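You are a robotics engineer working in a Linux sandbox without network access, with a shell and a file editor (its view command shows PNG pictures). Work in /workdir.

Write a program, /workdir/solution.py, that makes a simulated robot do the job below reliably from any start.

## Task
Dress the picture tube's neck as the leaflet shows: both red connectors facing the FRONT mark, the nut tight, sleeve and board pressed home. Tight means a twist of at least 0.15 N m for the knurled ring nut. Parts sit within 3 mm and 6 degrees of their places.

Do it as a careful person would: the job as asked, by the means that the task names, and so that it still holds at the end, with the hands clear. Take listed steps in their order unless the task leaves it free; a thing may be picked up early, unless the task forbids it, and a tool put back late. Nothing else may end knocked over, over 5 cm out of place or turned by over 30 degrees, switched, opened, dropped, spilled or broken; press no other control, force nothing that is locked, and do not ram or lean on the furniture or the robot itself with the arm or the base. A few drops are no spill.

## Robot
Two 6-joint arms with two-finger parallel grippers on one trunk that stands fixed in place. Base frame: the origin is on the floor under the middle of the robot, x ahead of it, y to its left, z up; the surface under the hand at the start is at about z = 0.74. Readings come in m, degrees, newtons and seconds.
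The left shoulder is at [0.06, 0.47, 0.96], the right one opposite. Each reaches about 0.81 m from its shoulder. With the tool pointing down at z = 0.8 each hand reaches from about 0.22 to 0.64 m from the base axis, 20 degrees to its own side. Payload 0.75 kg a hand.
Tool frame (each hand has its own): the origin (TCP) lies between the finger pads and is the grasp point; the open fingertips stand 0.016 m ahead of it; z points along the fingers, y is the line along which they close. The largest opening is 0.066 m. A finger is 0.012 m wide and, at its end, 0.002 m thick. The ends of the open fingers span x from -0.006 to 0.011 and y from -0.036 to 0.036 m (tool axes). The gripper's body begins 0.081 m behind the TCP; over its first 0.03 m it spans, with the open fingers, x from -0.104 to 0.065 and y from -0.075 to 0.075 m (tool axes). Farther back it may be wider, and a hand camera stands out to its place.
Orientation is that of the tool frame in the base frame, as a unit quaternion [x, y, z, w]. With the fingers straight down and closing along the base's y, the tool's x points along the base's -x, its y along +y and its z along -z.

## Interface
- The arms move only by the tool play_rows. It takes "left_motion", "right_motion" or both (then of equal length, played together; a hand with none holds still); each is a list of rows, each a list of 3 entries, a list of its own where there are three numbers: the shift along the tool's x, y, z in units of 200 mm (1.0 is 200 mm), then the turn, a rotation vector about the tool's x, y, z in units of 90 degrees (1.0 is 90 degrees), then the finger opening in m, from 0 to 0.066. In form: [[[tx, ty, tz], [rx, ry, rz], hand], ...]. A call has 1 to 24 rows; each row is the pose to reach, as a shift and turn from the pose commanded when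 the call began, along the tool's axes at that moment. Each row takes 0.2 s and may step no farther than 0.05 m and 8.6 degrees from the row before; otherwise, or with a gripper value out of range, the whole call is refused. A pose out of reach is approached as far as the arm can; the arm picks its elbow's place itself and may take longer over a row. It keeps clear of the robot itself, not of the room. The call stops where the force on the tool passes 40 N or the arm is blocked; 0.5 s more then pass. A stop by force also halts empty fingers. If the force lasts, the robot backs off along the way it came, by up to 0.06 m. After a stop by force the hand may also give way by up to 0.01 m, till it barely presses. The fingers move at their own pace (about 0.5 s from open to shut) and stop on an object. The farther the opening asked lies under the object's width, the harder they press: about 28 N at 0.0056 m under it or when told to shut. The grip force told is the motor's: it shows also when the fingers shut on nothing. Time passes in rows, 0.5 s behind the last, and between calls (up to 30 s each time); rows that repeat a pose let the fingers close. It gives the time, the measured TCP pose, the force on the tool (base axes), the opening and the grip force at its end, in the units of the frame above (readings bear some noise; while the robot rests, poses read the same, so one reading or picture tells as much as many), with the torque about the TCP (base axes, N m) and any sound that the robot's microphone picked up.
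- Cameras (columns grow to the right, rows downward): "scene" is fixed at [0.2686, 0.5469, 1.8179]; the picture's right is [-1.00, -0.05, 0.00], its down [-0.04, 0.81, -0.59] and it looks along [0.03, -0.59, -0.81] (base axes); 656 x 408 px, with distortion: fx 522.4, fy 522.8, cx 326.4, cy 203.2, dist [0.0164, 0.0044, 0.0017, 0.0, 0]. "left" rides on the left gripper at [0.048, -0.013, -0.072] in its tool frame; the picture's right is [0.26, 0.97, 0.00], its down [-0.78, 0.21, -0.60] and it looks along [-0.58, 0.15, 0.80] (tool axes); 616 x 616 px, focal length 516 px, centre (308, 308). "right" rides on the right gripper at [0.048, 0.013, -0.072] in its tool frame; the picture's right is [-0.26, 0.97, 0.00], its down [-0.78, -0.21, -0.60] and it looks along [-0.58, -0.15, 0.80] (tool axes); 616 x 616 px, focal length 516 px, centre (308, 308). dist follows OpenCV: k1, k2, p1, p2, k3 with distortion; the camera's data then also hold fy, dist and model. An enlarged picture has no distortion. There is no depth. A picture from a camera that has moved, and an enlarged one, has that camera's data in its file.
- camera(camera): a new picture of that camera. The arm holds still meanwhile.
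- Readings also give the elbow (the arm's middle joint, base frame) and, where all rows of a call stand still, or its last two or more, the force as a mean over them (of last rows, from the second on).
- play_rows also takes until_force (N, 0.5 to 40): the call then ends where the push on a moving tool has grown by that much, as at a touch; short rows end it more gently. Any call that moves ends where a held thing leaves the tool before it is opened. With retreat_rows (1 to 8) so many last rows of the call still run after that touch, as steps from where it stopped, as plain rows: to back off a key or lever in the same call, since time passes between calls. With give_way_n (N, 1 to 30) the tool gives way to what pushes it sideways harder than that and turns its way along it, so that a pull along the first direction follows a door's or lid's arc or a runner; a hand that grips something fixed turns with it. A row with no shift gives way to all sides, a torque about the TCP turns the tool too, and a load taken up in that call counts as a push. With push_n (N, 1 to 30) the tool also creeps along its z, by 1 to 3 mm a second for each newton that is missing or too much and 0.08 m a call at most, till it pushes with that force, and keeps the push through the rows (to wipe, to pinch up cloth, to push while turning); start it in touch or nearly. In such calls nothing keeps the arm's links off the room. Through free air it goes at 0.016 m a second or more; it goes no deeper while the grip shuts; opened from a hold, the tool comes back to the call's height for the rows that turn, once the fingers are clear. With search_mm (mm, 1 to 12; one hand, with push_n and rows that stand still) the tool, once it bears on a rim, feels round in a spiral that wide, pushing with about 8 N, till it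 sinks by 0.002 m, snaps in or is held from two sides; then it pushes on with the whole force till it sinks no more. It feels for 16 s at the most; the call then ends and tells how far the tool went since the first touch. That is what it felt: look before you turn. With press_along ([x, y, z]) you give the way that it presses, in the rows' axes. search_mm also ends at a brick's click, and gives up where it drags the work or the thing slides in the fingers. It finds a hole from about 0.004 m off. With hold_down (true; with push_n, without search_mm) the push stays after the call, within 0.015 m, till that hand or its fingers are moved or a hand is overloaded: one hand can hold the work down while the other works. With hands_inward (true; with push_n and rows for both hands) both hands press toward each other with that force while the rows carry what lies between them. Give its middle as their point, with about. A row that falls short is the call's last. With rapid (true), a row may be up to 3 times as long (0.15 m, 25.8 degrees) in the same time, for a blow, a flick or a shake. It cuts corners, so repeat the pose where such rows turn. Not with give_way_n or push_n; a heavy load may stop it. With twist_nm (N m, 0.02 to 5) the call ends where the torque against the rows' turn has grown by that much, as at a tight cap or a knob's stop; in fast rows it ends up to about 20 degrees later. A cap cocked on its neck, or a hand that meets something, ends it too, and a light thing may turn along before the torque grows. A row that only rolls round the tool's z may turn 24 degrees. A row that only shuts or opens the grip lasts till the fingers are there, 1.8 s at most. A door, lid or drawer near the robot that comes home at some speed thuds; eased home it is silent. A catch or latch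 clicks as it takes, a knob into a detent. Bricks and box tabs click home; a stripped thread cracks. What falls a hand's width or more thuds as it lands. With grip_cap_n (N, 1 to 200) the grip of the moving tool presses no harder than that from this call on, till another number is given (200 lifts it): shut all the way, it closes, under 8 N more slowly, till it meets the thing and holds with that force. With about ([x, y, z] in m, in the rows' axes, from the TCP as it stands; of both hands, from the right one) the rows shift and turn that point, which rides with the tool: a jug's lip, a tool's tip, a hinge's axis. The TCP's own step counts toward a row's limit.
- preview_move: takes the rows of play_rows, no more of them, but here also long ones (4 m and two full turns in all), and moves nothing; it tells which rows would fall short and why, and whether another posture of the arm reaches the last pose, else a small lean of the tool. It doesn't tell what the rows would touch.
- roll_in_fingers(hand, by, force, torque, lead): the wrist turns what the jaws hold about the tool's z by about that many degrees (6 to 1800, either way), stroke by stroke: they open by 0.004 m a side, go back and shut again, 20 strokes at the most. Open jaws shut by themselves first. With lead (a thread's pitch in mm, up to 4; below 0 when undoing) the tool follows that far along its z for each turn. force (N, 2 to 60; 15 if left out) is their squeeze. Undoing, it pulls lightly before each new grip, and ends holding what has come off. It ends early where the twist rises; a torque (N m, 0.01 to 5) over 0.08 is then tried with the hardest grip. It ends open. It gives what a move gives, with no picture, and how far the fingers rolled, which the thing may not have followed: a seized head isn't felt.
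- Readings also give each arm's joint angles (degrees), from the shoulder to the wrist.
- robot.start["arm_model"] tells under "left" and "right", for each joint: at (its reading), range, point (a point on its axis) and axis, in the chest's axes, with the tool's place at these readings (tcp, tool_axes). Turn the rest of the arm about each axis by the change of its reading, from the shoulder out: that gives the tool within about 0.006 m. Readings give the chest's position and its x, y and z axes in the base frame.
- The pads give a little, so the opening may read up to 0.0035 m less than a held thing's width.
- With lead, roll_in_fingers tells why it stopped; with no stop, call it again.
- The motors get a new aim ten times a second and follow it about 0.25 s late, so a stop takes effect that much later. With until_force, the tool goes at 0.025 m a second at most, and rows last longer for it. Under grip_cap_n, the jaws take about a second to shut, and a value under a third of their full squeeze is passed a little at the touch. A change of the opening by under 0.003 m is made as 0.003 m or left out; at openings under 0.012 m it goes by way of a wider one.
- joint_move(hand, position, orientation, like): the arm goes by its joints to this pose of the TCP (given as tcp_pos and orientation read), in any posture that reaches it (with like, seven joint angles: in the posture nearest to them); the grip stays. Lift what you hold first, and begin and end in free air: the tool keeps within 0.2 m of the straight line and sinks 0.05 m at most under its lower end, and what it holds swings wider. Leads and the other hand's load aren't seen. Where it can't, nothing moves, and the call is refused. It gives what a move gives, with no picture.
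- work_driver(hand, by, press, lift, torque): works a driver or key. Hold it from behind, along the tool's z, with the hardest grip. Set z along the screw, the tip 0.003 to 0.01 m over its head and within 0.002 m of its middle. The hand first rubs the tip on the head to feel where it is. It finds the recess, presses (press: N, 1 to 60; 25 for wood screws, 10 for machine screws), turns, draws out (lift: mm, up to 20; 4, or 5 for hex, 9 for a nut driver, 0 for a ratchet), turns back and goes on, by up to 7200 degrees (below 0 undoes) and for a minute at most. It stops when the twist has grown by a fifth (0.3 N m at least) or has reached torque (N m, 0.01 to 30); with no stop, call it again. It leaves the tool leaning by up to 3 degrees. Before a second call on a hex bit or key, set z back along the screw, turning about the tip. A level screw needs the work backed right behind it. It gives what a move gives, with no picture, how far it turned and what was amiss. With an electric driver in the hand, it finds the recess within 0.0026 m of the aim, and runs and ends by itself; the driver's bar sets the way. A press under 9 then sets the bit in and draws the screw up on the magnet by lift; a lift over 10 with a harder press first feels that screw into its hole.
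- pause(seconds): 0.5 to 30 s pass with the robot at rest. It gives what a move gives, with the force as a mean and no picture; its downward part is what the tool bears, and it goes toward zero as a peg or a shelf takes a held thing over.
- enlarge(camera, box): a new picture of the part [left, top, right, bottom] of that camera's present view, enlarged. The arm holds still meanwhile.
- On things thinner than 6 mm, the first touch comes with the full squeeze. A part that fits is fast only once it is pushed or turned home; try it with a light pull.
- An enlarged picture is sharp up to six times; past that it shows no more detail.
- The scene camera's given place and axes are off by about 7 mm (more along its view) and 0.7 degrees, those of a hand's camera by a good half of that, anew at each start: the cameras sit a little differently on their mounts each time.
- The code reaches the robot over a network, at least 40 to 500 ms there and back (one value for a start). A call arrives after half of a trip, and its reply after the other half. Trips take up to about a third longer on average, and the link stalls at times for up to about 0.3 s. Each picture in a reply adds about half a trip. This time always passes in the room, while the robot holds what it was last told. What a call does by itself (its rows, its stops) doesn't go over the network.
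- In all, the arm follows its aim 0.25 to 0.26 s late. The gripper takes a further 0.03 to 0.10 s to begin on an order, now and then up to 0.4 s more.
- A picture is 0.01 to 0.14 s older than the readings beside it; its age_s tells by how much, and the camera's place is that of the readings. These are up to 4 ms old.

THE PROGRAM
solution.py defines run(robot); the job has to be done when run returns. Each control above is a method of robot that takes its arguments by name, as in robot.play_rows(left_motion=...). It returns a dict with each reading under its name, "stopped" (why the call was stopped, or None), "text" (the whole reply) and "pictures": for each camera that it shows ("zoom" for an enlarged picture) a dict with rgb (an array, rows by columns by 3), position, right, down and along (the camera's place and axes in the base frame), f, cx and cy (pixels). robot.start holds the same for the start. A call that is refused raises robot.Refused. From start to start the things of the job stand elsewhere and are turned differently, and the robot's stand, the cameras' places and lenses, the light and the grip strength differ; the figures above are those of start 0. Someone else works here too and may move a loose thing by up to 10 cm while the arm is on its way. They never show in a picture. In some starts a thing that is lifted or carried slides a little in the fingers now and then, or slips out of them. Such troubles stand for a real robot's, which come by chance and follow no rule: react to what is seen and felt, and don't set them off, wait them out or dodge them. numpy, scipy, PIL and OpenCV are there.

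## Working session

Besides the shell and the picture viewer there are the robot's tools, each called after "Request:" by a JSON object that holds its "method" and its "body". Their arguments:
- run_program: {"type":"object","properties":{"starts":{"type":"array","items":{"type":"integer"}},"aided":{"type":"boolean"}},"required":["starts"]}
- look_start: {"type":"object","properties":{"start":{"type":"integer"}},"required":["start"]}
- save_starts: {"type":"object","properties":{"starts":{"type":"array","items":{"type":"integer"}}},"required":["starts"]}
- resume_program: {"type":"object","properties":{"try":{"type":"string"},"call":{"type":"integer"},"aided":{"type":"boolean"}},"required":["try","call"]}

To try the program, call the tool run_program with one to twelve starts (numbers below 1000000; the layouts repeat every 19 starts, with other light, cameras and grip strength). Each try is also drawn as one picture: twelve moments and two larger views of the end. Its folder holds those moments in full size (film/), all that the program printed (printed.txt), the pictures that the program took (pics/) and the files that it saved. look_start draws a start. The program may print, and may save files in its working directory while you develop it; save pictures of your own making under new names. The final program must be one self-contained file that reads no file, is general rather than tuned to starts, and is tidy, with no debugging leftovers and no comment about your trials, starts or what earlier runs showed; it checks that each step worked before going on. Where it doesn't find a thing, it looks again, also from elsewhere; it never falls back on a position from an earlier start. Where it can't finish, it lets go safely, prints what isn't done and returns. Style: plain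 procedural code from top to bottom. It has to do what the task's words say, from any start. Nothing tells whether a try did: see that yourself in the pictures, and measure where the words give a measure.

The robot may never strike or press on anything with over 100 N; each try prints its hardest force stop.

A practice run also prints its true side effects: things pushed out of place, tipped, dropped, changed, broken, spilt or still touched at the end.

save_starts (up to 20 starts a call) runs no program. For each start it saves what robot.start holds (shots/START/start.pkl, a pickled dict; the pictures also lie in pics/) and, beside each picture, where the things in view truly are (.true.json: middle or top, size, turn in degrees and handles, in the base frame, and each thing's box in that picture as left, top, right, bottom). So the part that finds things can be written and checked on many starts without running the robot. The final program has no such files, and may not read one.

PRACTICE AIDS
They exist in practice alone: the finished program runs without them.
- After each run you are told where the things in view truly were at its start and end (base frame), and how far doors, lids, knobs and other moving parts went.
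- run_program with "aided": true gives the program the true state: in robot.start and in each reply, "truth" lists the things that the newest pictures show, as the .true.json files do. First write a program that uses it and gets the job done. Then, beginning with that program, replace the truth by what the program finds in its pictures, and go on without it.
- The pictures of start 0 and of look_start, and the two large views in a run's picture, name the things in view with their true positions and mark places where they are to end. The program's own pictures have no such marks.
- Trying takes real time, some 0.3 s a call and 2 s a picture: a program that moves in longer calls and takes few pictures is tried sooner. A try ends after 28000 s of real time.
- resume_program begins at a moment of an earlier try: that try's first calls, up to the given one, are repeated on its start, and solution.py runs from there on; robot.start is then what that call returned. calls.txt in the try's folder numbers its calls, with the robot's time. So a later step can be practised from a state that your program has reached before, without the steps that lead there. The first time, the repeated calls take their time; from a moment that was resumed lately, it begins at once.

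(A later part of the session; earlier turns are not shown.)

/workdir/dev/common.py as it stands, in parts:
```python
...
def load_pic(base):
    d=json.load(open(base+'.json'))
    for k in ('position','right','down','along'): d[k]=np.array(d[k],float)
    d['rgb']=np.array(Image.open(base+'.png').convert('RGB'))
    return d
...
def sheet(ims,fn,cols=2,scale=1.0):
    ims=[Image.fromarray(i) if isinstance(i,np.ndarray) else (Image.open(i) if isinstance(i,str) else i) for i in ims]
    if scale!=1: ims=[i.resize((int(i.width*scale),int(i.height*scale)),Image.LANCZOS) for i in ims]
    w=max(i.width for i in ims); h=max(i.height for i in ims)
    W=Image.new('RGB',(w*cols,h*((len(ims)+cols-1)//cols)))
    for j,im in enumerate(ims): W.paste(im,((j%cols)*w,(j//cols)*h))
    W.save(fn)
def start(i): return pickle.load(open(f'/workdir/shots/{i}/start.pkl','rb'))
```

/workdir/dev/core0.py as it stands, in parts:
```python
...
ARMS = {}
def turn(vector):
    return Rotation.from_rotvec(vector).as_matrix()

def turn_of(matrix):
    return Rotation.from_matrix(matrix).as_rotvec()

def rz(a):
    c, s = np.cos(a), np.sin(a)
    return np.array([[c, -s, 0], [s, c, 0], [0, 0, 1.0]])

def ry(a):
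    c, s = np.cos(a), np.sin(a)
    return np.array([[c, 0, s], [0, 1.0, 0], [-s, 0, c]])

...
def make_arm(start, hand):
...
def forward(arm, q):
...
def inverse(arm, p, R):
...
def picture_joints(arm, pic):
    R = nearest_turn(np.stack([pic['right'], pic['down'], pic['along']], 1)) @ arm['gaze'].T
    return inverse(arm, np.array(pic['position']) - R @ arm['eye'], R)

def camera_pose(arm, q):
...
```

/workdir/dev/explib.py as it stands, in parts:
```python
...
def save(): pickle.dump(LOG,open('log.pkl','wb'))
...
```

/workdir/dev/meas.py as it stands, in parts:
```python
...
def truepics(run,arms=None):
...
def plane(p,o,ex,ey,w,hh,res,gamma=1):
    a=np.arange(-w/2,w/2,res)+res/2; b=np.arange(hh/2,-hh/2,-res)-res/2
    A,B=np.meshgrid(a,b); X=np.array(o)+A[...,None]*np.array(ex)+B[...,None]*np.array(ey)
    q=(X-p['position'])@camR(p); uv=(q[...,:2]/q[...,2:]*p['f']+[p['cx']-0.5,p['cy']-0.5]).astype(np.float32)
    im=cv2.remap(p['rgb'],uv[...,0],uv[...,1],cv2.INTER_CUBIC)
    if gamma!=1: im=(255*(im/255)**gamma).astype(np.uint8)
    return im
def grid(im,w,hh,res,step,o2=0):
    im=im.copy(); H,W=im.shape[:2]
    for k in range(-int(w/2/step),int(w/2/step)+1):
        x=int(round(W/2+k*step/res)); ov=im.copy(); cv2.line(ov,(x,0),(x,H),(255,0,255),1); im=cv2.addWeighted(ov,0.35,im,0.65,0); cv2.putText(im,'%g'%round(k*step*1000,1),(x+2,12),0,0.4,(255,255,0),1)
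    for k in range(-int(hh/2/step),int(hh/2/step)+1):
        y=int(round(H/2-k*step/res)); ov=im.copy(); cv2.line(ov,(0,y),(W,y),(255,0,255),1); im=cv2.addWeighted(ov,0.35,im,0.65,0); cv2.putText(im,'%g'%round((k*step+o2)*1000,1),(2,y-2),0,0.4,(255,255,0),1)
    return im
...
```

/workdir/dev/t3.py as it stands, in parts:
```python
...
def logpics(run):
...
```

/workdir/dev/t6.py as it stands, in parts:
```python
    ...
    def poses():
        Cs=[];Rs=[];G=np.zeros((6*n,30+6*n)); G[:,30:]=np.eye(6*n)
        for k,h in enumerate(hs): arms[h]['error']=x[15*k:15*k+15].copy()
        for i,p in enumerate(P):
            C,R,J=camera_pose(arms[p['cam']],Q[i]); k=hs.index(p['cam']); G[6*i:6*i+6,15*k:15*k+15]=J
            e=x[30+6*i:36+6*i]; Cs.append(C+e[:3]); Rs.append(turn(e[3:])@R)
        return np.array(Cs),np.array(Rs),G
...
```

```bash
cd /workdir && d=$(ls -d runs/* | tail -1); head -34 $d/printed.txt
```

```text
at [ 0.1 -0.5  5.2] [ 0.72 -0.11 -0.08] | [-0.25 -0.49 -0.23  0.4   0.22 -0.25] | [-0.01 -0.06  0.05  0.05 -0.05  0.02] [0.2, 1.3, 2.3]
up [-1.1 -1.9 -2.3] [0.01 0.58 0.04] | [-0.25 -0.13  0.58  0.4  -0.05 -0.25] | [-0.02  0.    0.04  0.01 -0.03 -0.06] [-3.3, -2.6, -1.6]
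dn [ 0.6 -0.3  5.2] [ 0.6  -0.13 -0.08] | [-0.25 -0.39 -0.33  0.4   0.32 -0.25] | [ 0.01 -0.02 -0.06 -0.04 -0.02  0.05] [0.6, -0.1, 1.9]
up [-0.9 -1.6 -3. ] [ 0.01  0.58 -0.08] | [-0.25 -0.03  0.58  0.4  -0.15 -0.25] | [-0.01 -0.02  0.07  0.01 -0.03  0.06] [-2.9, -2.9, -1.7]
dn [ 0.6 -0.4  4.5] [ 0.6  -0.13 -0.08] | [-0.25 -0.39 -0.23  0.4   0.22 -0.25] | [-0.   -0.02 -0.03 -0.04 -0.06  0.04] [0.4, 0.4, 1.8]
up [-1.1 -1.5 -3.5] [ 0.01  0.58 -0.08] | [-0.25 -0.03  0.68  0.4  -0.15 -0.25] | [ 0.02 -0.03  0.08  0.01 -0.13  0.09] [-3.0, -1.1, -1.6]
dn [ 0.  -0.5  3.8] [ 0.58 -0.01 -0.08] | [-0.25 -0.39 -0.13  0.4   0.22 -0.15] | [ 0.01 -0.04  0.04  0.02 -0.1  -0.05] [1.4, 1.1, 1.6]
up [-1.3 -1.7 -3.8] [-0.1   0.56 -0.08] | [-0.25 -0.03  0.78  0.4  -0.15 -0.15] | [ 0.06 -0.05  0.06 -0.09 -0.13  0.03] [-1.8, -2.3, -2.8]
dn [ 0.1 -0.3  3.7] [ 0.58 -0.01 -0.08] | [-0.25 -0.39 -0.13  0.4   0.12 -0.15] | [ 0.02  0.   -0.01  0.02 -0.   -0.04] [0.8, 0.3, 2.3]
d2 [ 0.6 -0.1  4.7] [ 0.6  -0.13 -0.08] | [-0.25 -0.43 -0.25  0.4   0.19 -0.15] | [ 0.03  0.06 -0.09 -0.04  0.03 -0.03] [0.5, -0.4, 1.7]
d2 [ 0.4 -0.4  4.2] [ 0.62 -0.24 -0.08] | [-0.25 -0.48 -0.17  0.4   0.05 -0.15] | [ 0.04 -0.03  0.11 -0.1  -0.08 -0.01] [1.2, -0.2, 1.9]
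d2 [0.7 0.1 4.7] [ 0.62 -0.24 -0.08] | [-0.25 -0.33 -0.38  0.4   0.21 -0.15] | [ 0.07 -0.08  0.09 -0.1  -0.1   0.01] [1.1, 0.0, 1.9]
d2 [0.4 0.  4.8] [ 0.6  -0.13 -0.08] | [-0.25 -0.38 -0.39  0.4   0.27 -0.15] | [ 0.05 -0.03  0.07 -0.04 -0.05 -0.01] [1.3, 0.0, 1.9]
d2 [0.6 0.1 4.4] [ 0.6  -0.13 -0.08] | [-0.25 -0.33 -0.3   0.4   0.23 -0.15] | [ 0.05 -0.03 -0.01 -0.04 -0.06 -0.02] [0.5, 0.4, 2.0]
d2 [0.4 0.  4.4] [ 0.6  -0.13 -0.08] | [-0.25 -0.39 -0.3   0.4   0.29 -0.15] | [ 0.05 -0.02  0.06 -0.04 -0.14 -0.02] [0.6, 0.0, 1.4]
d2 [ 0.5 -0.1  4.4] [ 0.6  -0.13 -0.08] | [-0.25 -0.45 -0.3   0.4   0.15 -0.15] | [ 0.04  0.03  0.06 -0.04 -0.   -0.04] [1.0, -0.1, 2.2]
d2 [ 0.3 -0.2  4.8] [ 0.62 -0.24 -0.08] | [-0.15 -0.41 -0.3   0.4   0.21 -0.15] | [-0.03 -0.13  0.16 -0.1  -0.14  0.01] [0.2, 0.1, 2.3]
x1 [-0.8 -0.2  3.7] [ 0.58 -0.01 -0.08] | [-0.06 -0.45  0.01  0.4   0.14 -0.06] | [-0.08 -0.08  0.06  0.02 -0.08 -0.06] [-0.4, -2.4, -0.4]
x1 [-1.7  0.   2.7] [ 0.45  0.08 -0.08] | [ 0.03 -0.49  0.13  0.4   0.07  0.03] | [-0.05 -0.    0.09 -0.01 -0.03 -0.03] [-2.2, -1.1, 0.6]
x1 [-2.7  0.   2. ] [ 0.32  0.17 -0.08] | [ 0.11 -0.54  0.34  0.4  -0.    0.11] | [-0.03  0.03  0.03 -0.05  0.05 -0.01] [-2.3, -1.7, 0.1]
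x1 [-3.2  0.4  0.3] [0.19 0.27 0.04] | [ 0.2  -0.38  0.45  0.4  -0.07  0.1 ] | [-0.02  0.01  0.04 -0.08  0.02 -0.01] [-3.6, -3.1, -2.2]
x1 [-4.   0.4  0.4] [0.21 0.15 0.04] | [ 0.19 -0.53  0.67  0.4  -0.14  0.19] | [ 0.09 -0.03  0.08 -0.14 -0.08  0.01] [-4.0, -3.5, -1.1]
x1 [-3.2  0.6  0.8] [0.21 0.15 0.04] | [ 0.18 -0.47  0.59  0.4  -0.11  0.08] | [ 0.05  0.05 -0.11 -0.14  0.03  0.07] [-4.4, -3.5, -2.1]
x1 [-2.8  0.5  0.7] [0.21 0.15 0.04] | [ 0.17 -0.32  0.4   0.3   0.01  0.07] | [ 0.01 -0.06  0.03 -0.04 -0.09  0.04] [-4.0, -3.4, -1.7]
x1 [-3.7  0.6  0.9] [0.21 0.15 0.04] | [ 0.25 -0.46  0.52  0.3  -0.06  0.15] | [ 0.01 -0.04  0.06 -0.04 -0.04  0.04] [-4.2, -3.3, -2.1]
from[0.03, 0, 0] [ 0.   1.5 -7.1] [-0.38  0.86  0.04] | [-0.05  1.11 -0.23  0.4   0.12 -0.15] | [ 0.05 -0.12  0.14 -0.09 -0.13  0.08] [5.0, 5.2, 1.2]
   dith [-1.3  1.1 -2.6] [-0.1   0.56  0.04] | [ 0.05  0.31 -0.03  0.3   0.12 -0.05] | [0.03 0.04 0.02 0.02 0.02 0.06] [1.7, 1.6, -0.2]
from[-0.03, 0, 0] [-2.6 -1.5  1.2] [0.07 0.25 0.04] | [-0.05 -0.49  0.57  0.2   0.12 -0.05] | [ 0.04 -0.03 -0.04  0.02 -0.   -0.02] [-3.7, -3.9, -2.8]
   dith [-0.6  1.3 -1.6] [0.17 0.38 0.28] | [-0.05  0.21 -0.03  0.4   0.02 -0.45] | [ 0.06  0.03 -0.01 -0.02 -0.05  0.13] [2.1, 2.5, 2.1]
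from[0, 0.03, 0] [ 0.   1.7 -6.3] [-0.38  0.86  0.15] | [-0.05  0.91 -0.13  0.4   0.12 -0.15] | [ 0.07  0.09 -0.13 -0.09  0.03 -0.01] [5.8, 4.1, 0.4]
   dith [-1.2  0.2 -3.2] [-0.19  0.43  0.04] | [ 0.05  0.31  0.17  0.2   0.02 -0.05] | [ 0.01 -0.08  0.1  -0.04 -0.08  0.05] [-1.1, -1.2, -1.9]
from[0, -0.03, 0] [-0.9 -1.4  0. ] [0.21 0.15 0.15] | [-0.15 -0.39  0.57  0.3  -0.18 -0.35] | [-0.02  0.05 -0.06 -0.04 -0.01  0.01] [-3.6, -3.7, -1.8]
   dith [-0.8  1.1 -2. ] [-0.08  0.45  0.04] | [ 0.05  0.31 -0.03  0.3   0.12 -0.15] | [ 0.01  0.03 -0.09 -0.05  0.04  0.15] [2.0, 2.1, 0.6]
```

```bash
cd /workdir/dev && cat > t8.py <<'EOF'
from meas import *
ims=[]
for i in (0,2,6,13):
    p=start(i)['pictures']['scene']
    ims.append(grid(plane(p,[0.2,0,0.833],[0,-1,0],[1,0,0],1.4,0.5,0.002),1.4,0.5,0.002,0.05,0.2))
p=load_pic('../runs/005_start16/pics/000_scene')
sheet(ims,'../pics/a.png')
import glob
fs=sorted(glob.glob('../runs/005_start16/film/*.png'))
im=Image.open('../shots/13/pics/000_scene.png').crop((180,0,460,200)).resize((1120,800),Image.LANCZOS)
a=np.array(im); Image.fromarray((255*(a/255)**0.5).astype(np.uint8)).save('../pics/b.png')
EOF
python3 t8.py
```

```text
(no output)
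```

View /workdir/pics/a.png

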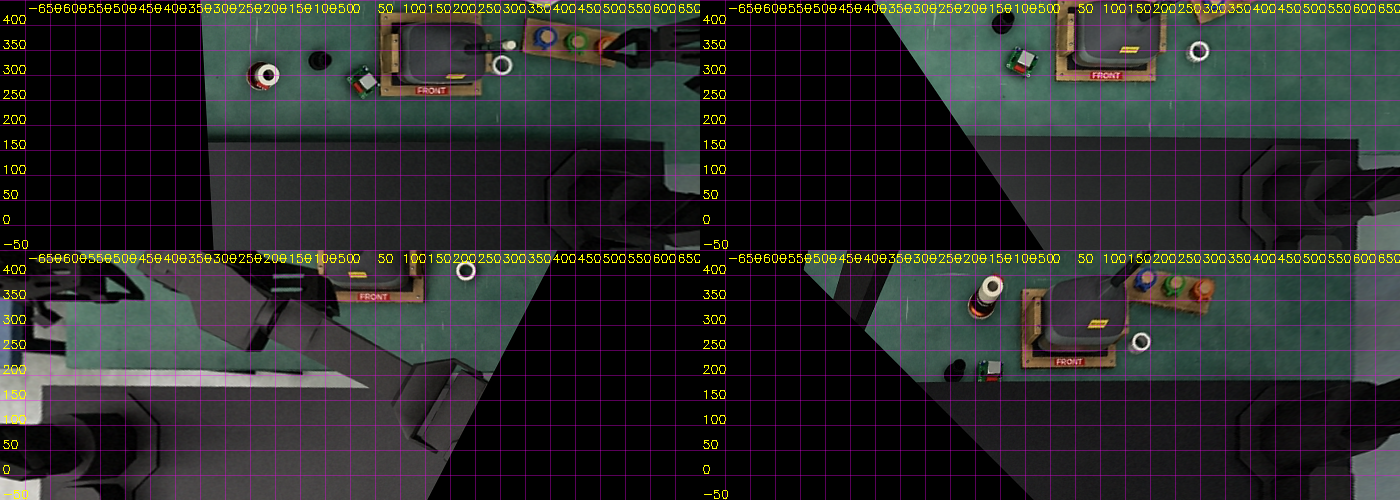

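View /workdir/pics/b.png

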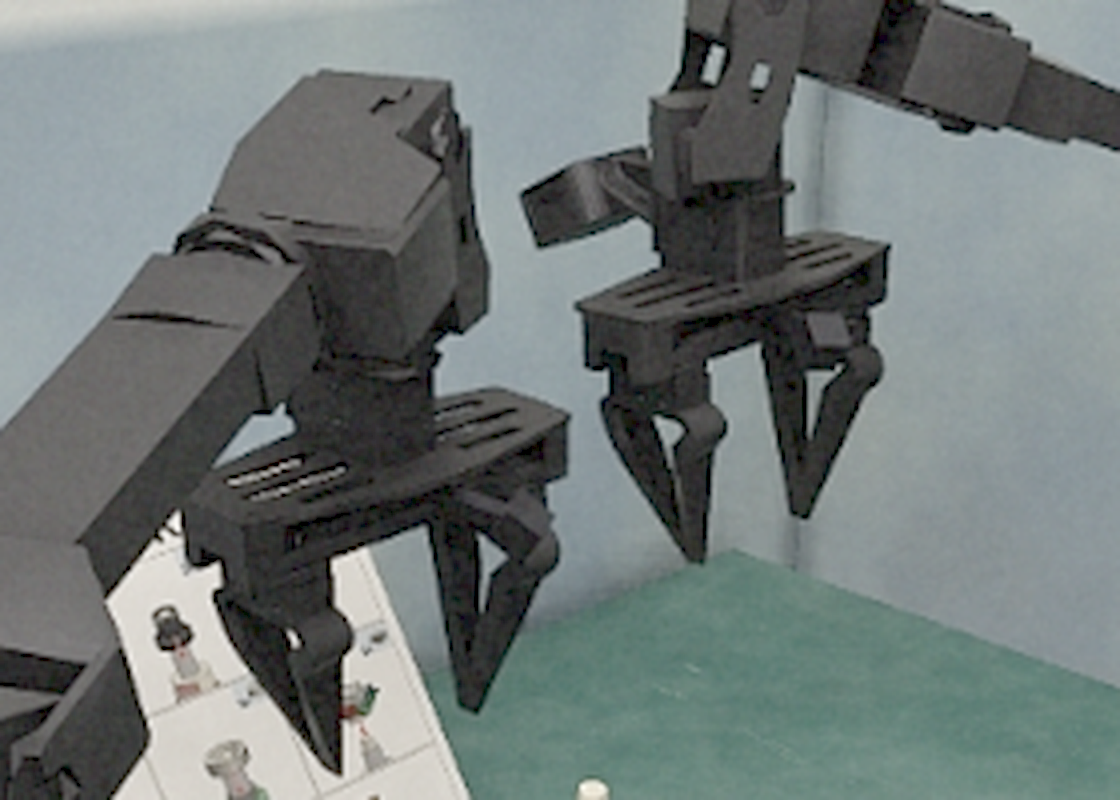

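```bash
cd /workdir/dev && cat > mot0.py <<'EOF'
from core0 import *
import pickle
np.set_printoptions(precision=2,suppress=True,linewidth=170)
S={}; LOG=[]; G={}
def note(r,tag=''):
    for k,v in r.items():
        if k!='pictures': S[k]=v
    LOG.append((tag,{k:v for k,v in r.items() if k!='pictures'},{c:{a:b for a,b in p.items() if a!='rgb'} for c,p in r.get('pictures',{}).items()}))
    for h,arm in ARMS.items():
        if h+'_tcp_pos' in r:
            arm['read']=(np.array(r[h+'_tcp_pos']),Rotation.from_quat(r[h+'_orientation']).as_matrix())
    return r
def save(): pickle.dump(LOG,open('log.pkl','wb'))
def begin(robot,kba=None):
    G['robot']=robot
    st=robot.start if 'arm_model' in robot.start else pickle.load(open('/workdir/shots/0/start.pkl','rb'))
    for h in('left','right'):
        ARMS[h]=make_arm(st,h); ARMS[h]['grip']=0.066
        if kba: ARMS[h]['error']=pickle.load(open(kba,'rb'))[0][h]['error']
    note(robot.start,'start')
    for h in ARMS: ARMS[h]['aim']=ARMS[h]['read']
def shifted(arm,p,R,sign): return forward(arm,inverse(arm,p,R)+sign*arm['error'][:6])[:2]
def where(h): return shifted(ARMS[h],*ARMS[h]['read'],1)
def ori(heading,tilt=0): return rz(np.radians(heading))@ry(np.radians(180-tilt))
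def within_reach(arm,p,R,limit=0.597):
    for _ in range(60):
        w=p-arm['hand']*R[:,2]-arm['shoulder']
        if np.linalg.norm(w)<=limit: break
        a=np.cross(R[:,2],w); R=turn(a/np.linalg.norm(a)*0.02)@R
    return R
def play(h,poses,grips=None,**kw):
    arm=ARMS[h]
    for k in range(0,len(poses),24):
        p0,R0=arm['aim']; part=poses[k:k+24]
        rows=[[(R0.T@(p-p0)/0.2).tolist(),(turn_of(R0.T@R)/(np.pi/2)).tolist(),float(arm['grip'] if grips is None else grips[k+i])] for i,(p,R) in enumerate(part)]
        r=note(G['robot'].play_rows(**{h+'_motion':rows},**kw),'play')
        arm['aim']=part[-1]
        if r['stopped'] or 'push_n' in kw or 'give_way_n' in kw:
            arm['aim']=arm['read']
        if r['stopped']: print('  stopped:',r['stopped']); break
    return r
def line(arm,a,b,step):
    qa,qb=inverse(arm,a[0],within_reach(arm,*a)),inverse(arm,b[0],within_reach(arm,*b))
    yaw=(qb[0]-qa[0])-(qb[5]-qa[5])
    w=turn_of(rz(-yaw)@b[1]@a[1].T)
    n=int(max(1,np.ceil(np.linalg.norm(b[0]-a[0])/step),np.ceil((abs(yaw)+np.linalg.norm(w))/0.11)))
    return [(a[0]+(b[0]-a[0])*k/n,rz(yaw*k/n)@turn(w*k/n)@a[1]) for k in range(1,n+1)]
def move(h,p,R=None,step=0.03,hold=1,fine=False,**kw):
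    arm=ARMS[h]; p=np.array(p,float)
    a=where(h) if fine else shifted(arm,*arm['aim'],1)
    if R is None: R=a[1]
    P=[shifted(arm,x,within_reach(arm,x,Q),-1) for x,Q in line(arm,a,(p,R),step)]
    if fine:
        dp=arm['aim'][0]-arm['read'][0]; dR=arm['aim'][1]@arm['read'][1].T
        P=[(x+dp,dR@Q) for x,Q in P]
    out=[]; last=arm['aim']
    for x,Q in P:
        w=turn_of(Q@last[1].T); n=int(max(1,np.ceil(np.linalg.norm(w)/0.14),np.ceil(np.linalg.norm(x-last[0])/0.048)))
        out+=[(last[0]+(x-last[0])*k/n,turn(w*k/n)@last[1]) for k in range(1,n+1)]; last=(x,Q)
    return play(h,out+[out[-1]]*hold,**kw)
def settle(h,p,R,tol=0.0005,hop=0.012,tries=5):
    arm=ARMS[h]; p=np.array(p,float)
    goal=shifted(arm,p,R,-1); aim=(goal[0]-[0,0,0.003],goal[1])
    for k in range(tries):
        q=inverse(arm,aim[0]+[0,0,hop],aim[1])+np.radians([0.6,0,0,0.9,0,0.8])
        a=forward(arm,q)[:2]
        play(h,[a,a,(aim[0]+[0,0,hop/2],aim[1]),aim,aim])
        e=goal[0]-arm['read'][0]; w=turn_of(goal[1]@arm['read'][1].T)
        print('  settle',e*1000,np.degrees(w))
        if np.hypot(*e[:2])<tol and abs(e[2])<0.0015 and np.linalg.norm(w)<0.008: break
        aim=(aim[0]+e,turn(w)@aim[1])
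def grip(h,width,**kw):
    arm=ARMS[h]; arm['grip']=width
    r=play(h,[arm['aim']]*3,**kw)
    print('  grip',width,r[h+'_opening'],r[h+'_gripper_force'])
    return r
def truepic(h,p):
    C,R,_=camera_pose(ARMS[h],picture_joints(ARMS[h],p)); return C,R
def shot(h): return note(G['robot'].camera(camera=h),'pic')['pictures'][h]
def zoom(h,X,r):
    arm=ARMS[h]; C,R,_=camera_pose(arm,inverse(arm,*arm['read'])); q=(np.array(X)-C)@R
    u=q[:2]/q[2]*516.1+308; s=min(308,max(52,r/q[2]*516.1)); u=np.clip(u,s,616-s)
    return note(G['robot'].enlarge(camera=h,box=[int(u[0]-s),int(u[1]-s),int(u[0]-s)+int(2*s),int(u[1]-s)+int(2*s)]),'zoom')['pictures']['zoom']
def szoom(X,r):
    p=G['robot'].start['pictures']['scene'] if 'scene' in G['robot'].start.get('pictures',{}) else G['scene']
    q=(np.array(X)-p['position'])@np.stack([p['right'],p['down'],p['along']],1); u=q[:2]/q[2]*p['f']+[p['cx'],p['cy']]; s=max(34,r/q[2]*p['f'])
    return note(G['robot'].enlarge(camera='scene',box=[int(u[0]-s*1.6),int(u[1]-s),int(u[0]+s*1.6),int(u[1]+s)]),'szoom')
def truth(name): return [t for t in S['truth'] if t['name']==name][0]
def dirv(a): return np.array([np.cos(np.radians(a)),np.sin(np.radians(a)),0])
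def goto(h,p,R,z=1.04):
    c=where(h)
    if c[0][2]<z-0.01: move(h,[*c[0][:2],z],hold=0)
    move(h,[p[0],p[1],max(z,p[2])],R,hold=0); return move(h,p,R)
def lookfrom(h,X,heading,tilt,dist):
    R=ori(heading,tilt); arm=ARMS[h]
    return np.array(X)-R@(arm['eye']+arm['gaze'][:,2]*dist),R
EOF
cat > ../solution.py <<'EOF'
import sys
sys.path.insert(0,'/workdir/dev')
from mot0 import *
def run(robot):
    begin(robot,'/workdir/runs/005_start14/kba.pkl')
    C={t['name']:np.array(t['centre']) for t in S['truth']}
    move('left',[0.3,0.4,1.1],ori(0))
    for n,h,views in (('knurled ring nut','right',[(20,0),(-30,20),(-80,30)]),('six-pole ring','right',[(0,-20),(0,0),(10,30)]),('deflection yoke','right',[(30,0),(70,30),(100,30)]),('magnet sleeve','left',[(-30,0),(-30,35),(20,20)]),('neck board','left',[(-35,-30),(-35,10),(-100,30),(-125,30)])):
        if n=='magnet sleeve': goto('right',[0.3,-0.35,1.1],ori(0))
        for k,(a,t) in enumerate(views):
            p,R=lookfrom(h,C[n],a,t,0.19)
            if n=='deflection yoke' and k==0: p,R=lookfrom(h,C[n],60,-10,0.19)
            goto(h,p,R,0.97 if k else 1.04); zoom(h,C[n],0.04)
    save(); print('\n'*2500)
EOF
```

```text
(no output)
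```

Request:
{"method": "run_program", "body": {"starts": [14], "aided": true}}

```text
start 14: the program ran to its end; ended at 163 s after 72 calls; force stops 0; side effects: none; picture: runs/008_start14/film.png
truly, at the start (base frame, m): deflection yoke middle [0.536, -0.193, 0.763], turned 84.0 degrees; purity ring middle [0.502, -0.419, 0.76], turned -66.0 degrees; four-pole ring middle [0.481, -0.287, 0.76], turned -101.0 degrees; six-pole ring middle [0.492, -0.354, 0.76], turned -76.0 degrees; magnet sleeve middle [0.523, 0.198, 0.756], turned 30.0 degrees; knurled ring nut middle [0.267, -0.242, 0.745], turned -120.0 degrees; neck board middle [0.3, 0.175, 0.754], turned -125.0 degrees
truly, at the end (base frame, m): deflection yoke middle [0.536, -0.193, 0.763], turned 84.0 degrees; purity ring middle [0.502, -0.419, 0.76], turned -66.0 degrees; four-pole ring middle [0.481, -0.287, 0.76], turned -101.0 degrees; six-pole ring middle [0.492, -0.354, 0.76], turned -76.0 degrees; magnet sleeve middle [0.523, 0.198, 0.756], turned 30.0 degrees; knurled ring nut middle [0.267, -0.242, 0.745], turned -120.0 degrees; neck board middle [0.3, 0.175, 0.754], turned -125.0 degrees; peg board middle [0.495, -0.353, 0.752], turned -81.0 degrees
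```

```bash
cd /workdir/dev && d=$(ls -d ../runs/* | tail -1); head -10 $d/printed.txt; python3 -c "
from common import *
import glob
fs=sorted(glob.glob('$d/pics/0*_zoom.png'))
sheet(fs,'../pics/a.png',4,0.6)
"
```

```text
(no output)
```

View /workdir/pics/a.png

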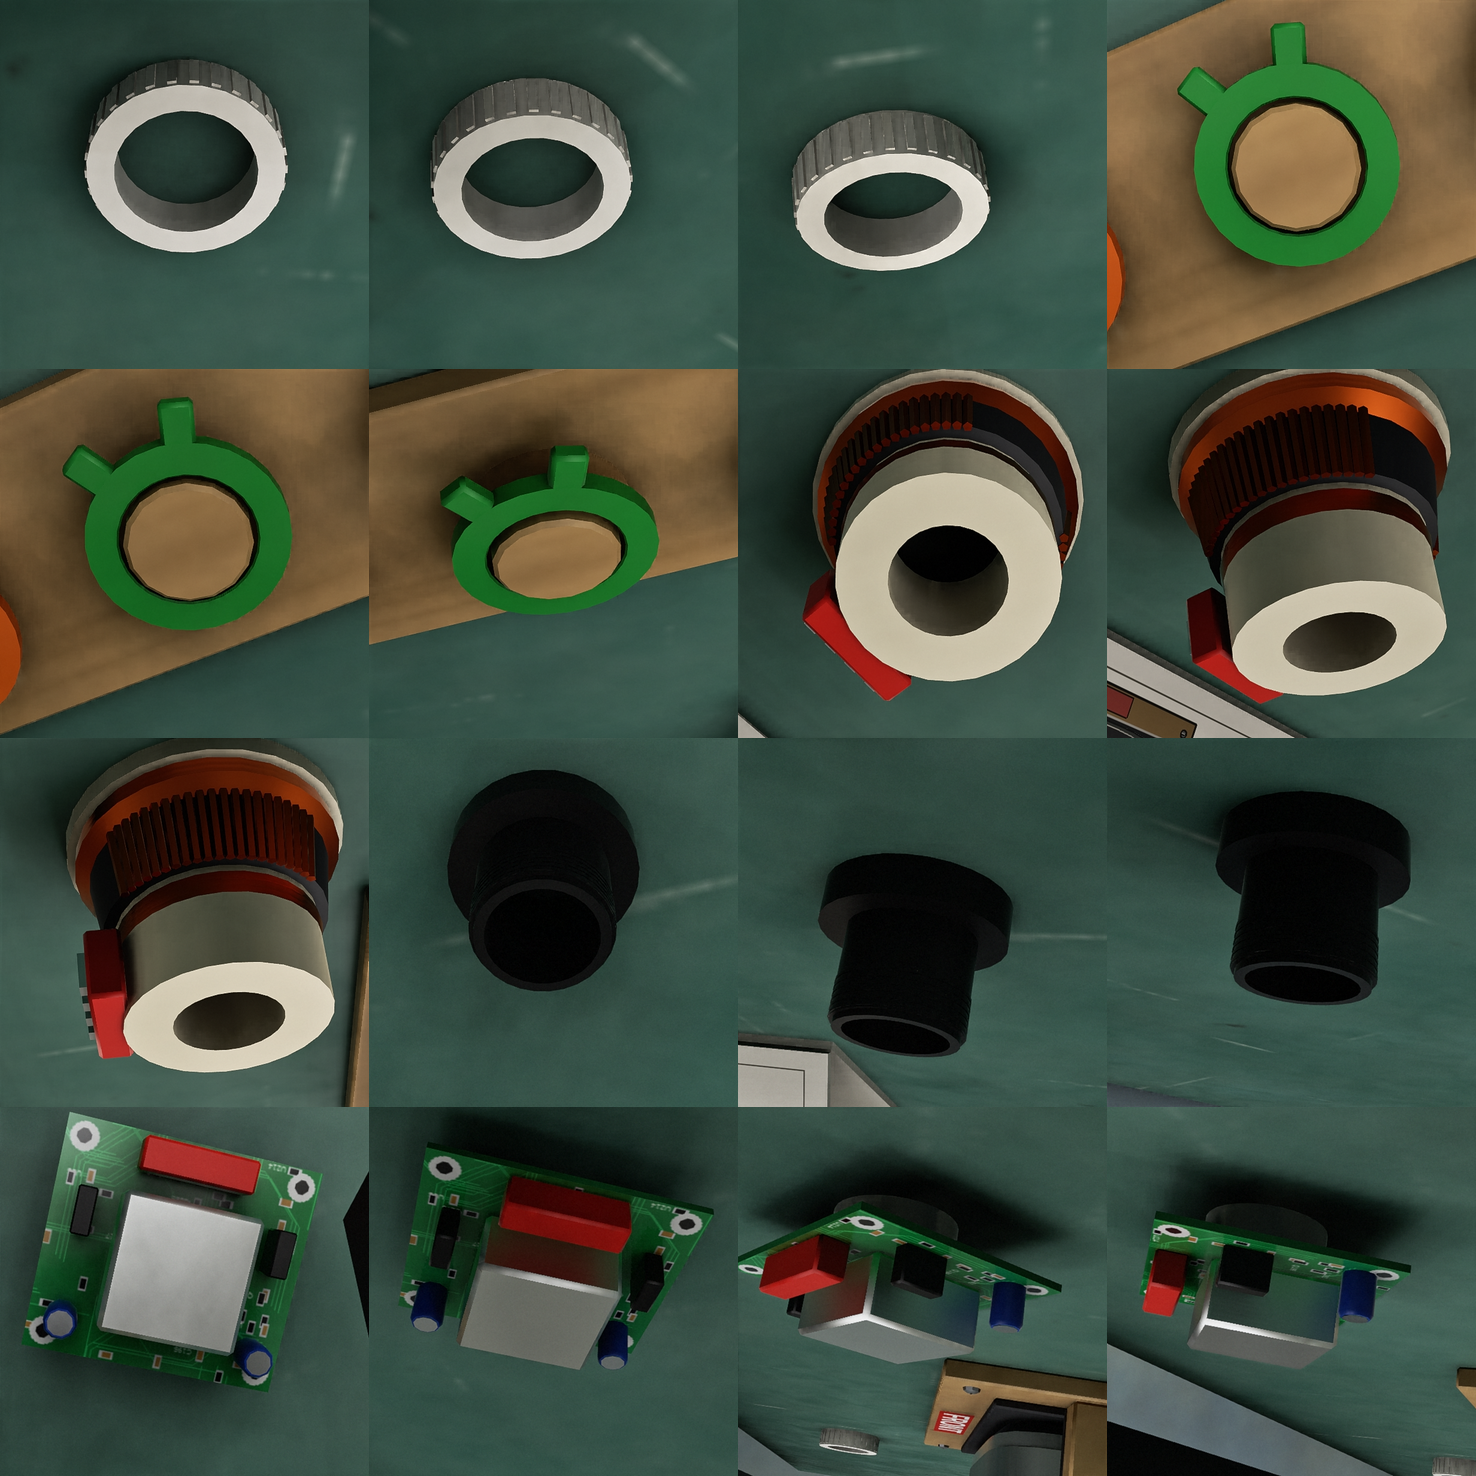

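```bash
cd /workdir/dev && cat > t9.py <<'EOF'
from meas import *
arms=pickle.load(open('../runs/005_start14/kba.pkl','rb'))[0]
P=truepics('../runs/008_start14',arms)
T={t['name']:t for t in P[0]['state']['truth']}
def top(i,n,z,g=0.7):
    t=T[n]; a=np.radians(t['yaw']); c=np.array([*t['centre'][:2],z])
    return grid(plane(P[i],c,[np.cos(a),np.sin(a),0],[-np.sin(a),np.cos(a),0],0.07,0.07,0.00014,g),0.07,0.07,0.00014,0.005)
sheet([top(0,'knurled ring nut',0.751),top(2,'knurled ring nut',0.751),top(3,'six-pole ring',0.762),top(5,'six-pole ring',0.762),top(6,'deflection yoke',0.787),top(8,'deflection yoke',0.787),top(9,'magnet sleeve',0.772,0.4),top(10,'magnet sleeve',0.772,0.4),top(12,'neck board',0.7555)],'../pics/a.png',3)
EOF
python3 t9.py
```

```text
(no output)
```

View /workdir/pics/a.png

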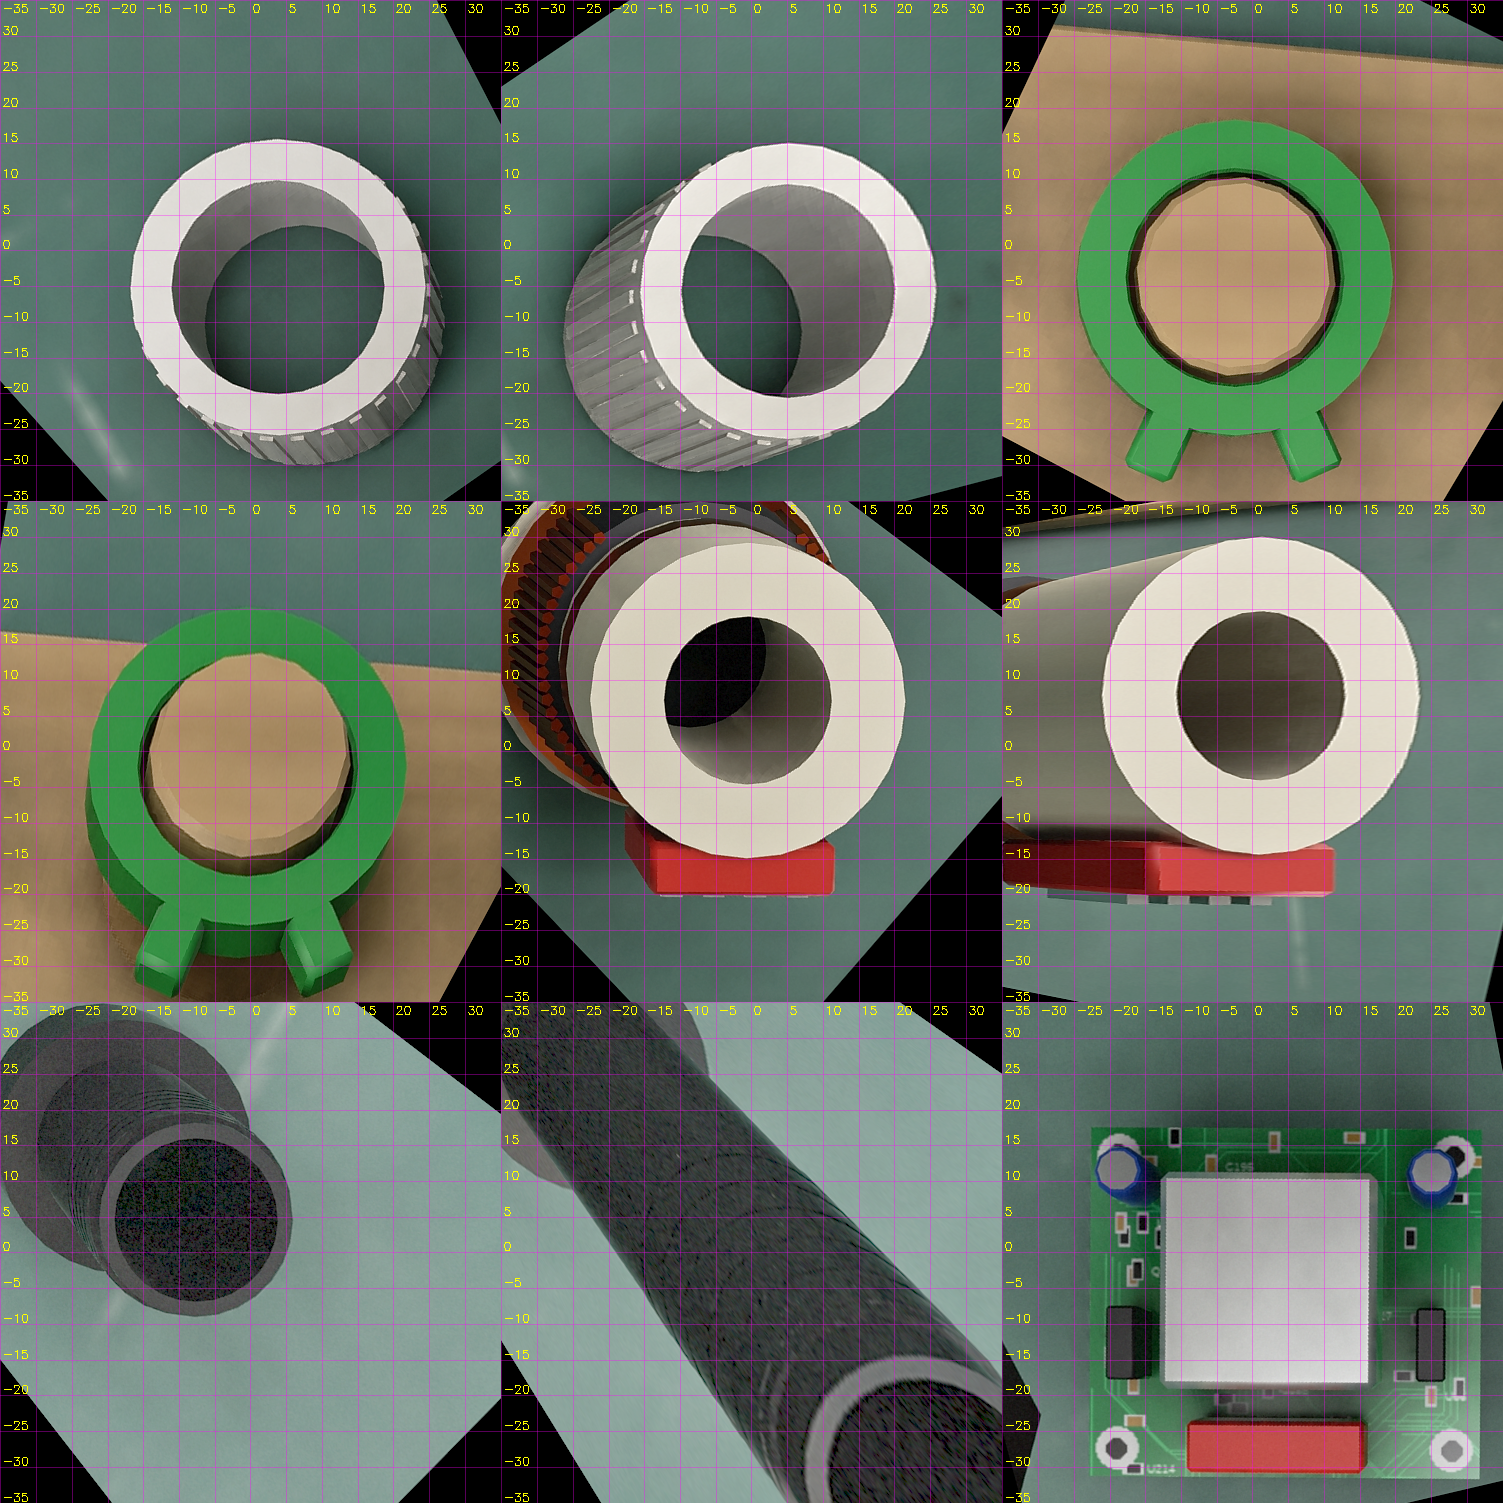

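```bash
cd /workdir/dev && cat > t10.py <<'EOF'
from meas import *
arms=pickle.load(open('../runs/005_start14/kba.pkl','rb'))[0]
P=truepics('../runs/008_start14',arms); Q=logpics('../runs/008_start14')
for p,q in list(zip(P,Q))[6:]:
    h=p['hand']; st=p['state']
    j=np.degrees(picture_joints(arms[h],q)); j2=np.degrees(inverse(arms[h],np.array(st[h+'_tcp_pos']),Rotation.from_quat(st[h+'_orientation']).as_matrix()))
    print(h,p['position'],p['along'],q['age_s'],j.round(1),(j-j2).round(2),st[h+'_joint angles'],q['f'],q['cx'],q['cy'])
EOF
python3 t10.py; sed -n 35,60p ../runs/008_start14/calls.txt
```

```text
right [ 0.4669 -0.2512  0.9822] [ 0.3748  0.3059 -0.8752] 0.033 [ 30.6  47.6  54.   -3.5  82.4 -22.2] [-0.02 -0.22  0.37 -0.06 -0.21 -0.12] [30.6, 36.6, 0.0, 64.9, -3.4, 82.6, -22.2] 1816.6 288.6 524.5
right [ 0.4429 -0.3405  0.8862] [ 0.5032  0.7832 -0.3652] 0.043 [ 14.1  32.4  99.   46.3  33.8 -84.6] [-0.07 -0.13  0.23  0.1  -0.1  -0.28] [14.2, 21.3, 0.0, 110.0, 46.0, 33.9, -84.2] 1597.5 359.1 705.8
right [ 0.5275 -0.3642  0.8857] [ 0.053   0.9264 -0.3728] 0.052 [   9.    46.7   73.3   36.3   60.  -102.8] [-0.08 -0.05  0.11 -0.05  0.13 -0.22] [9.1, 35.6, 0.0, 84.2, 36.3, 60.1, -102.5] 1573.8 338.5 698.3
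left [0.4187 0.2255 0.9064] [ 0.5746 -0.1671 -0.8012] 0.023 [-32.1  43.8  74.6  -1.3  59.9  -3. ] [ 0.03 -0.05  0.21 -0.01 -0.2  -0.03] [32.1, 32.6, 0.0, 85.7, 1.4, 60.1, 2.8] 1432.0 285.8 341.3
left [0.3606 0.2573 0.8213] [ 0.8836 -0.3408 -0.3213] 0.037 [ -33.3   34.9  114.7  162.9    3.8 -168.2] [-0.01  0.04  0.05 -0.72  0.17  0.64] [33.2, 23.7, 0.0, 125.8, 16.2, -3.6, -11.1] 1425.6 273.5 353.6
left [0.39   0.1185 0.814 ] [ 0.7159  0.399  -0.573 ] 0.041 [-46.2  52.4  78.1  24.4  42.  -84.3] [-0.08  0.01  0.11  0.24 -0.06 -0.35] [46.1, 41.1, 0.0, 89.3, -24.2, 42.0, 84.0] 1232.2 310.4 -7.2
left [0.2718 0.1628 0.8863] [ 0.1576  0.039  -0.9867] 0.054 [-49.2  48.4  79.1  -9.   79.8 -11.1] [-0.01  0.05  0.07 -0.03 -0.12 -0.07] [49.2, 37.1, 0.0, 90.2, 9.0, 79.9, 11.0] 1049.2 239.9 284.6
left [0.1801 0.2295 0.8566] [ 0.655  -0.3086 -0.6897] 0.039 [-58.6  21.9 124.7   6.1  22.  -30.3] [-0.1   0.08  0.05  0.37 -0.18 -0.51] [58.5, 10.6, 0.0, 135.9, -5.8, 22.2, 29.8] 1281.9 308.0 183.8
left [0.3025 0.3397 0.8035] [-0.0225 -0.9273 -0.3737] 0.04 [-20.2  33.5 124.7 -66.9  33.6 139.1] [-0.02 -0.02  0.04 -0.13 -0.15  0.12] [20.3, 22.2, 0.0, 135.9, 66.6, 33.7, -138.8] 1319.1 311.8 189.1
left [0.3673 0.3227 0.8012] [-0.4125 -0.8264 -0.3832] 0.054 [-20.2  41.6 106.4 -42.1  48.3 136.4] [ 0.05  0.12 -0.09 -0.02 -0.05  0.09] [20.3, 30.2, 0.0, 117.6, 42.1, 48.4, -136.4] 1292.3 283.0 165.3
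35 78.1 s play_rows
36 79.8 s play_rows
37 82.0 s play_rows
38 82.3 s enlarge
39 85.0 s play_rows
40 90.0 s play_rows
41 91.2 s play_rows
42 93.8 s play_rows
43 96.3 s play_rows
44 96.6 s enlarge
45 98.5 s play_rows
46 100.7 s play_rows
47 106.3 s play_rows
48 111.9 s play_rows
49 113.1 s play_rows
50 113.5 s enlarge
51 116.6 s play_rows
52 122.3 s play_rows
53 123.3 s play_rows
54 126.3 s play_rows
55 128.5 s play_rows
56 128.8 s enlarge
57 131.4 s play_rows
58 135.6 s play_rows
59 138.0 s play_rows
60 138.3 s enlarge
```

```bash
cd /workdir/dev && python3 -c "
from common import *
ims=[start(i)['pictures']['right']['rgb'] for i in range(19)]+[start(i)['pictures']['left']['rgb'] for i in (3,4,8,9,10)]
sheet(ims,'../pics/a.png',6,0.42)
for i in range(19):
    o=[]
    for h in ('right','left'):
        g=start(i)['pictures'][h]['rgb'].reshape(-1,3).astype(float)
        m=(g[:,1]>g[:,0]*1.2)&(g[:,1]>40)&(g[:,1]>g[:,2]); w=(g.min(1)>110)&(g.max(1)<g.min(1)*1.25)
        o.append((np.median(g[m],0).astype(int).tolist(),np.median(g[w],0).astype(int).tolist() if w.any() else None))
    print(i,o)
"
```

```text
0 [([49, 82, 69], [186, 193, 179]), ([71, 106, 90], [115, 132, 130])]
1 [([47, 74, 66], [167, 163, 157]), ([61, 93, 85], [189, 189, 182])]
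2 [([49, 79, 69], [181, 182, 173]), ([72, 107, 93], [115, 136, 137])]
3 [([56, 89, 79], [196, 194, 182]), ([61, 96, 90], [187, 192, 189])]
4 [([45, 72, 60], [171, 168, 153]), ([60, 85, 69], [167, 159, 139])]
5 [([45, 69, 56], [189, 185, 167]), ([62, 91, 77], [195, 191, 175])]
6 [([58, 92, 82], [234, 231, 221]), ([69, 105, 94], [203, 207, 198])]
7 [([56, 82, 70], [182, 176, 163]), ([78, 112, 95], [166, 166, 154])]
8 [([48, 80, 69], [178, 181, 168]), ([61, 91, 78], [169, 170, 156])]
9 [([52, 82, 69], [180, 172, 158]), ([64, 98, 87], [194, 195, 184])]
10 [([51, 77, 61], [189, 182, 160]), ([57, 80, 61], [175, 166, 141])]
11 [([42, 68, 58], [164, 159, 146]), ([57, 81, 71], [174, 167, 153])]
12 [([43, 71, 59], [159, 162, 145]), ([59, 90, 72], [179, 174, 151])]
13 [([39, 62, 52], [161, 154, 140]), ([42, 64, 55], [148, 143, 132])]
14 [([60, 91, 80], [211, 205, 193]), ([60, 90, 79], [185, 182, 172])]
15 [([41, 69, 63], [167, 172, 166]), ([59, 86, 76], [197, 186, 173])]
16 [([46, 69, 54], [168, 163, 142]), ([63, 87, 70], [201, 187, 165])]
17 [([41, 64, 51], [154, 149, 129]), ([55, 81, 62], [175, 169, 141])]
18 [([61, 101, 92], [205, 211, 203]), ([64, 100, 97], [194, 194, 197])]
```

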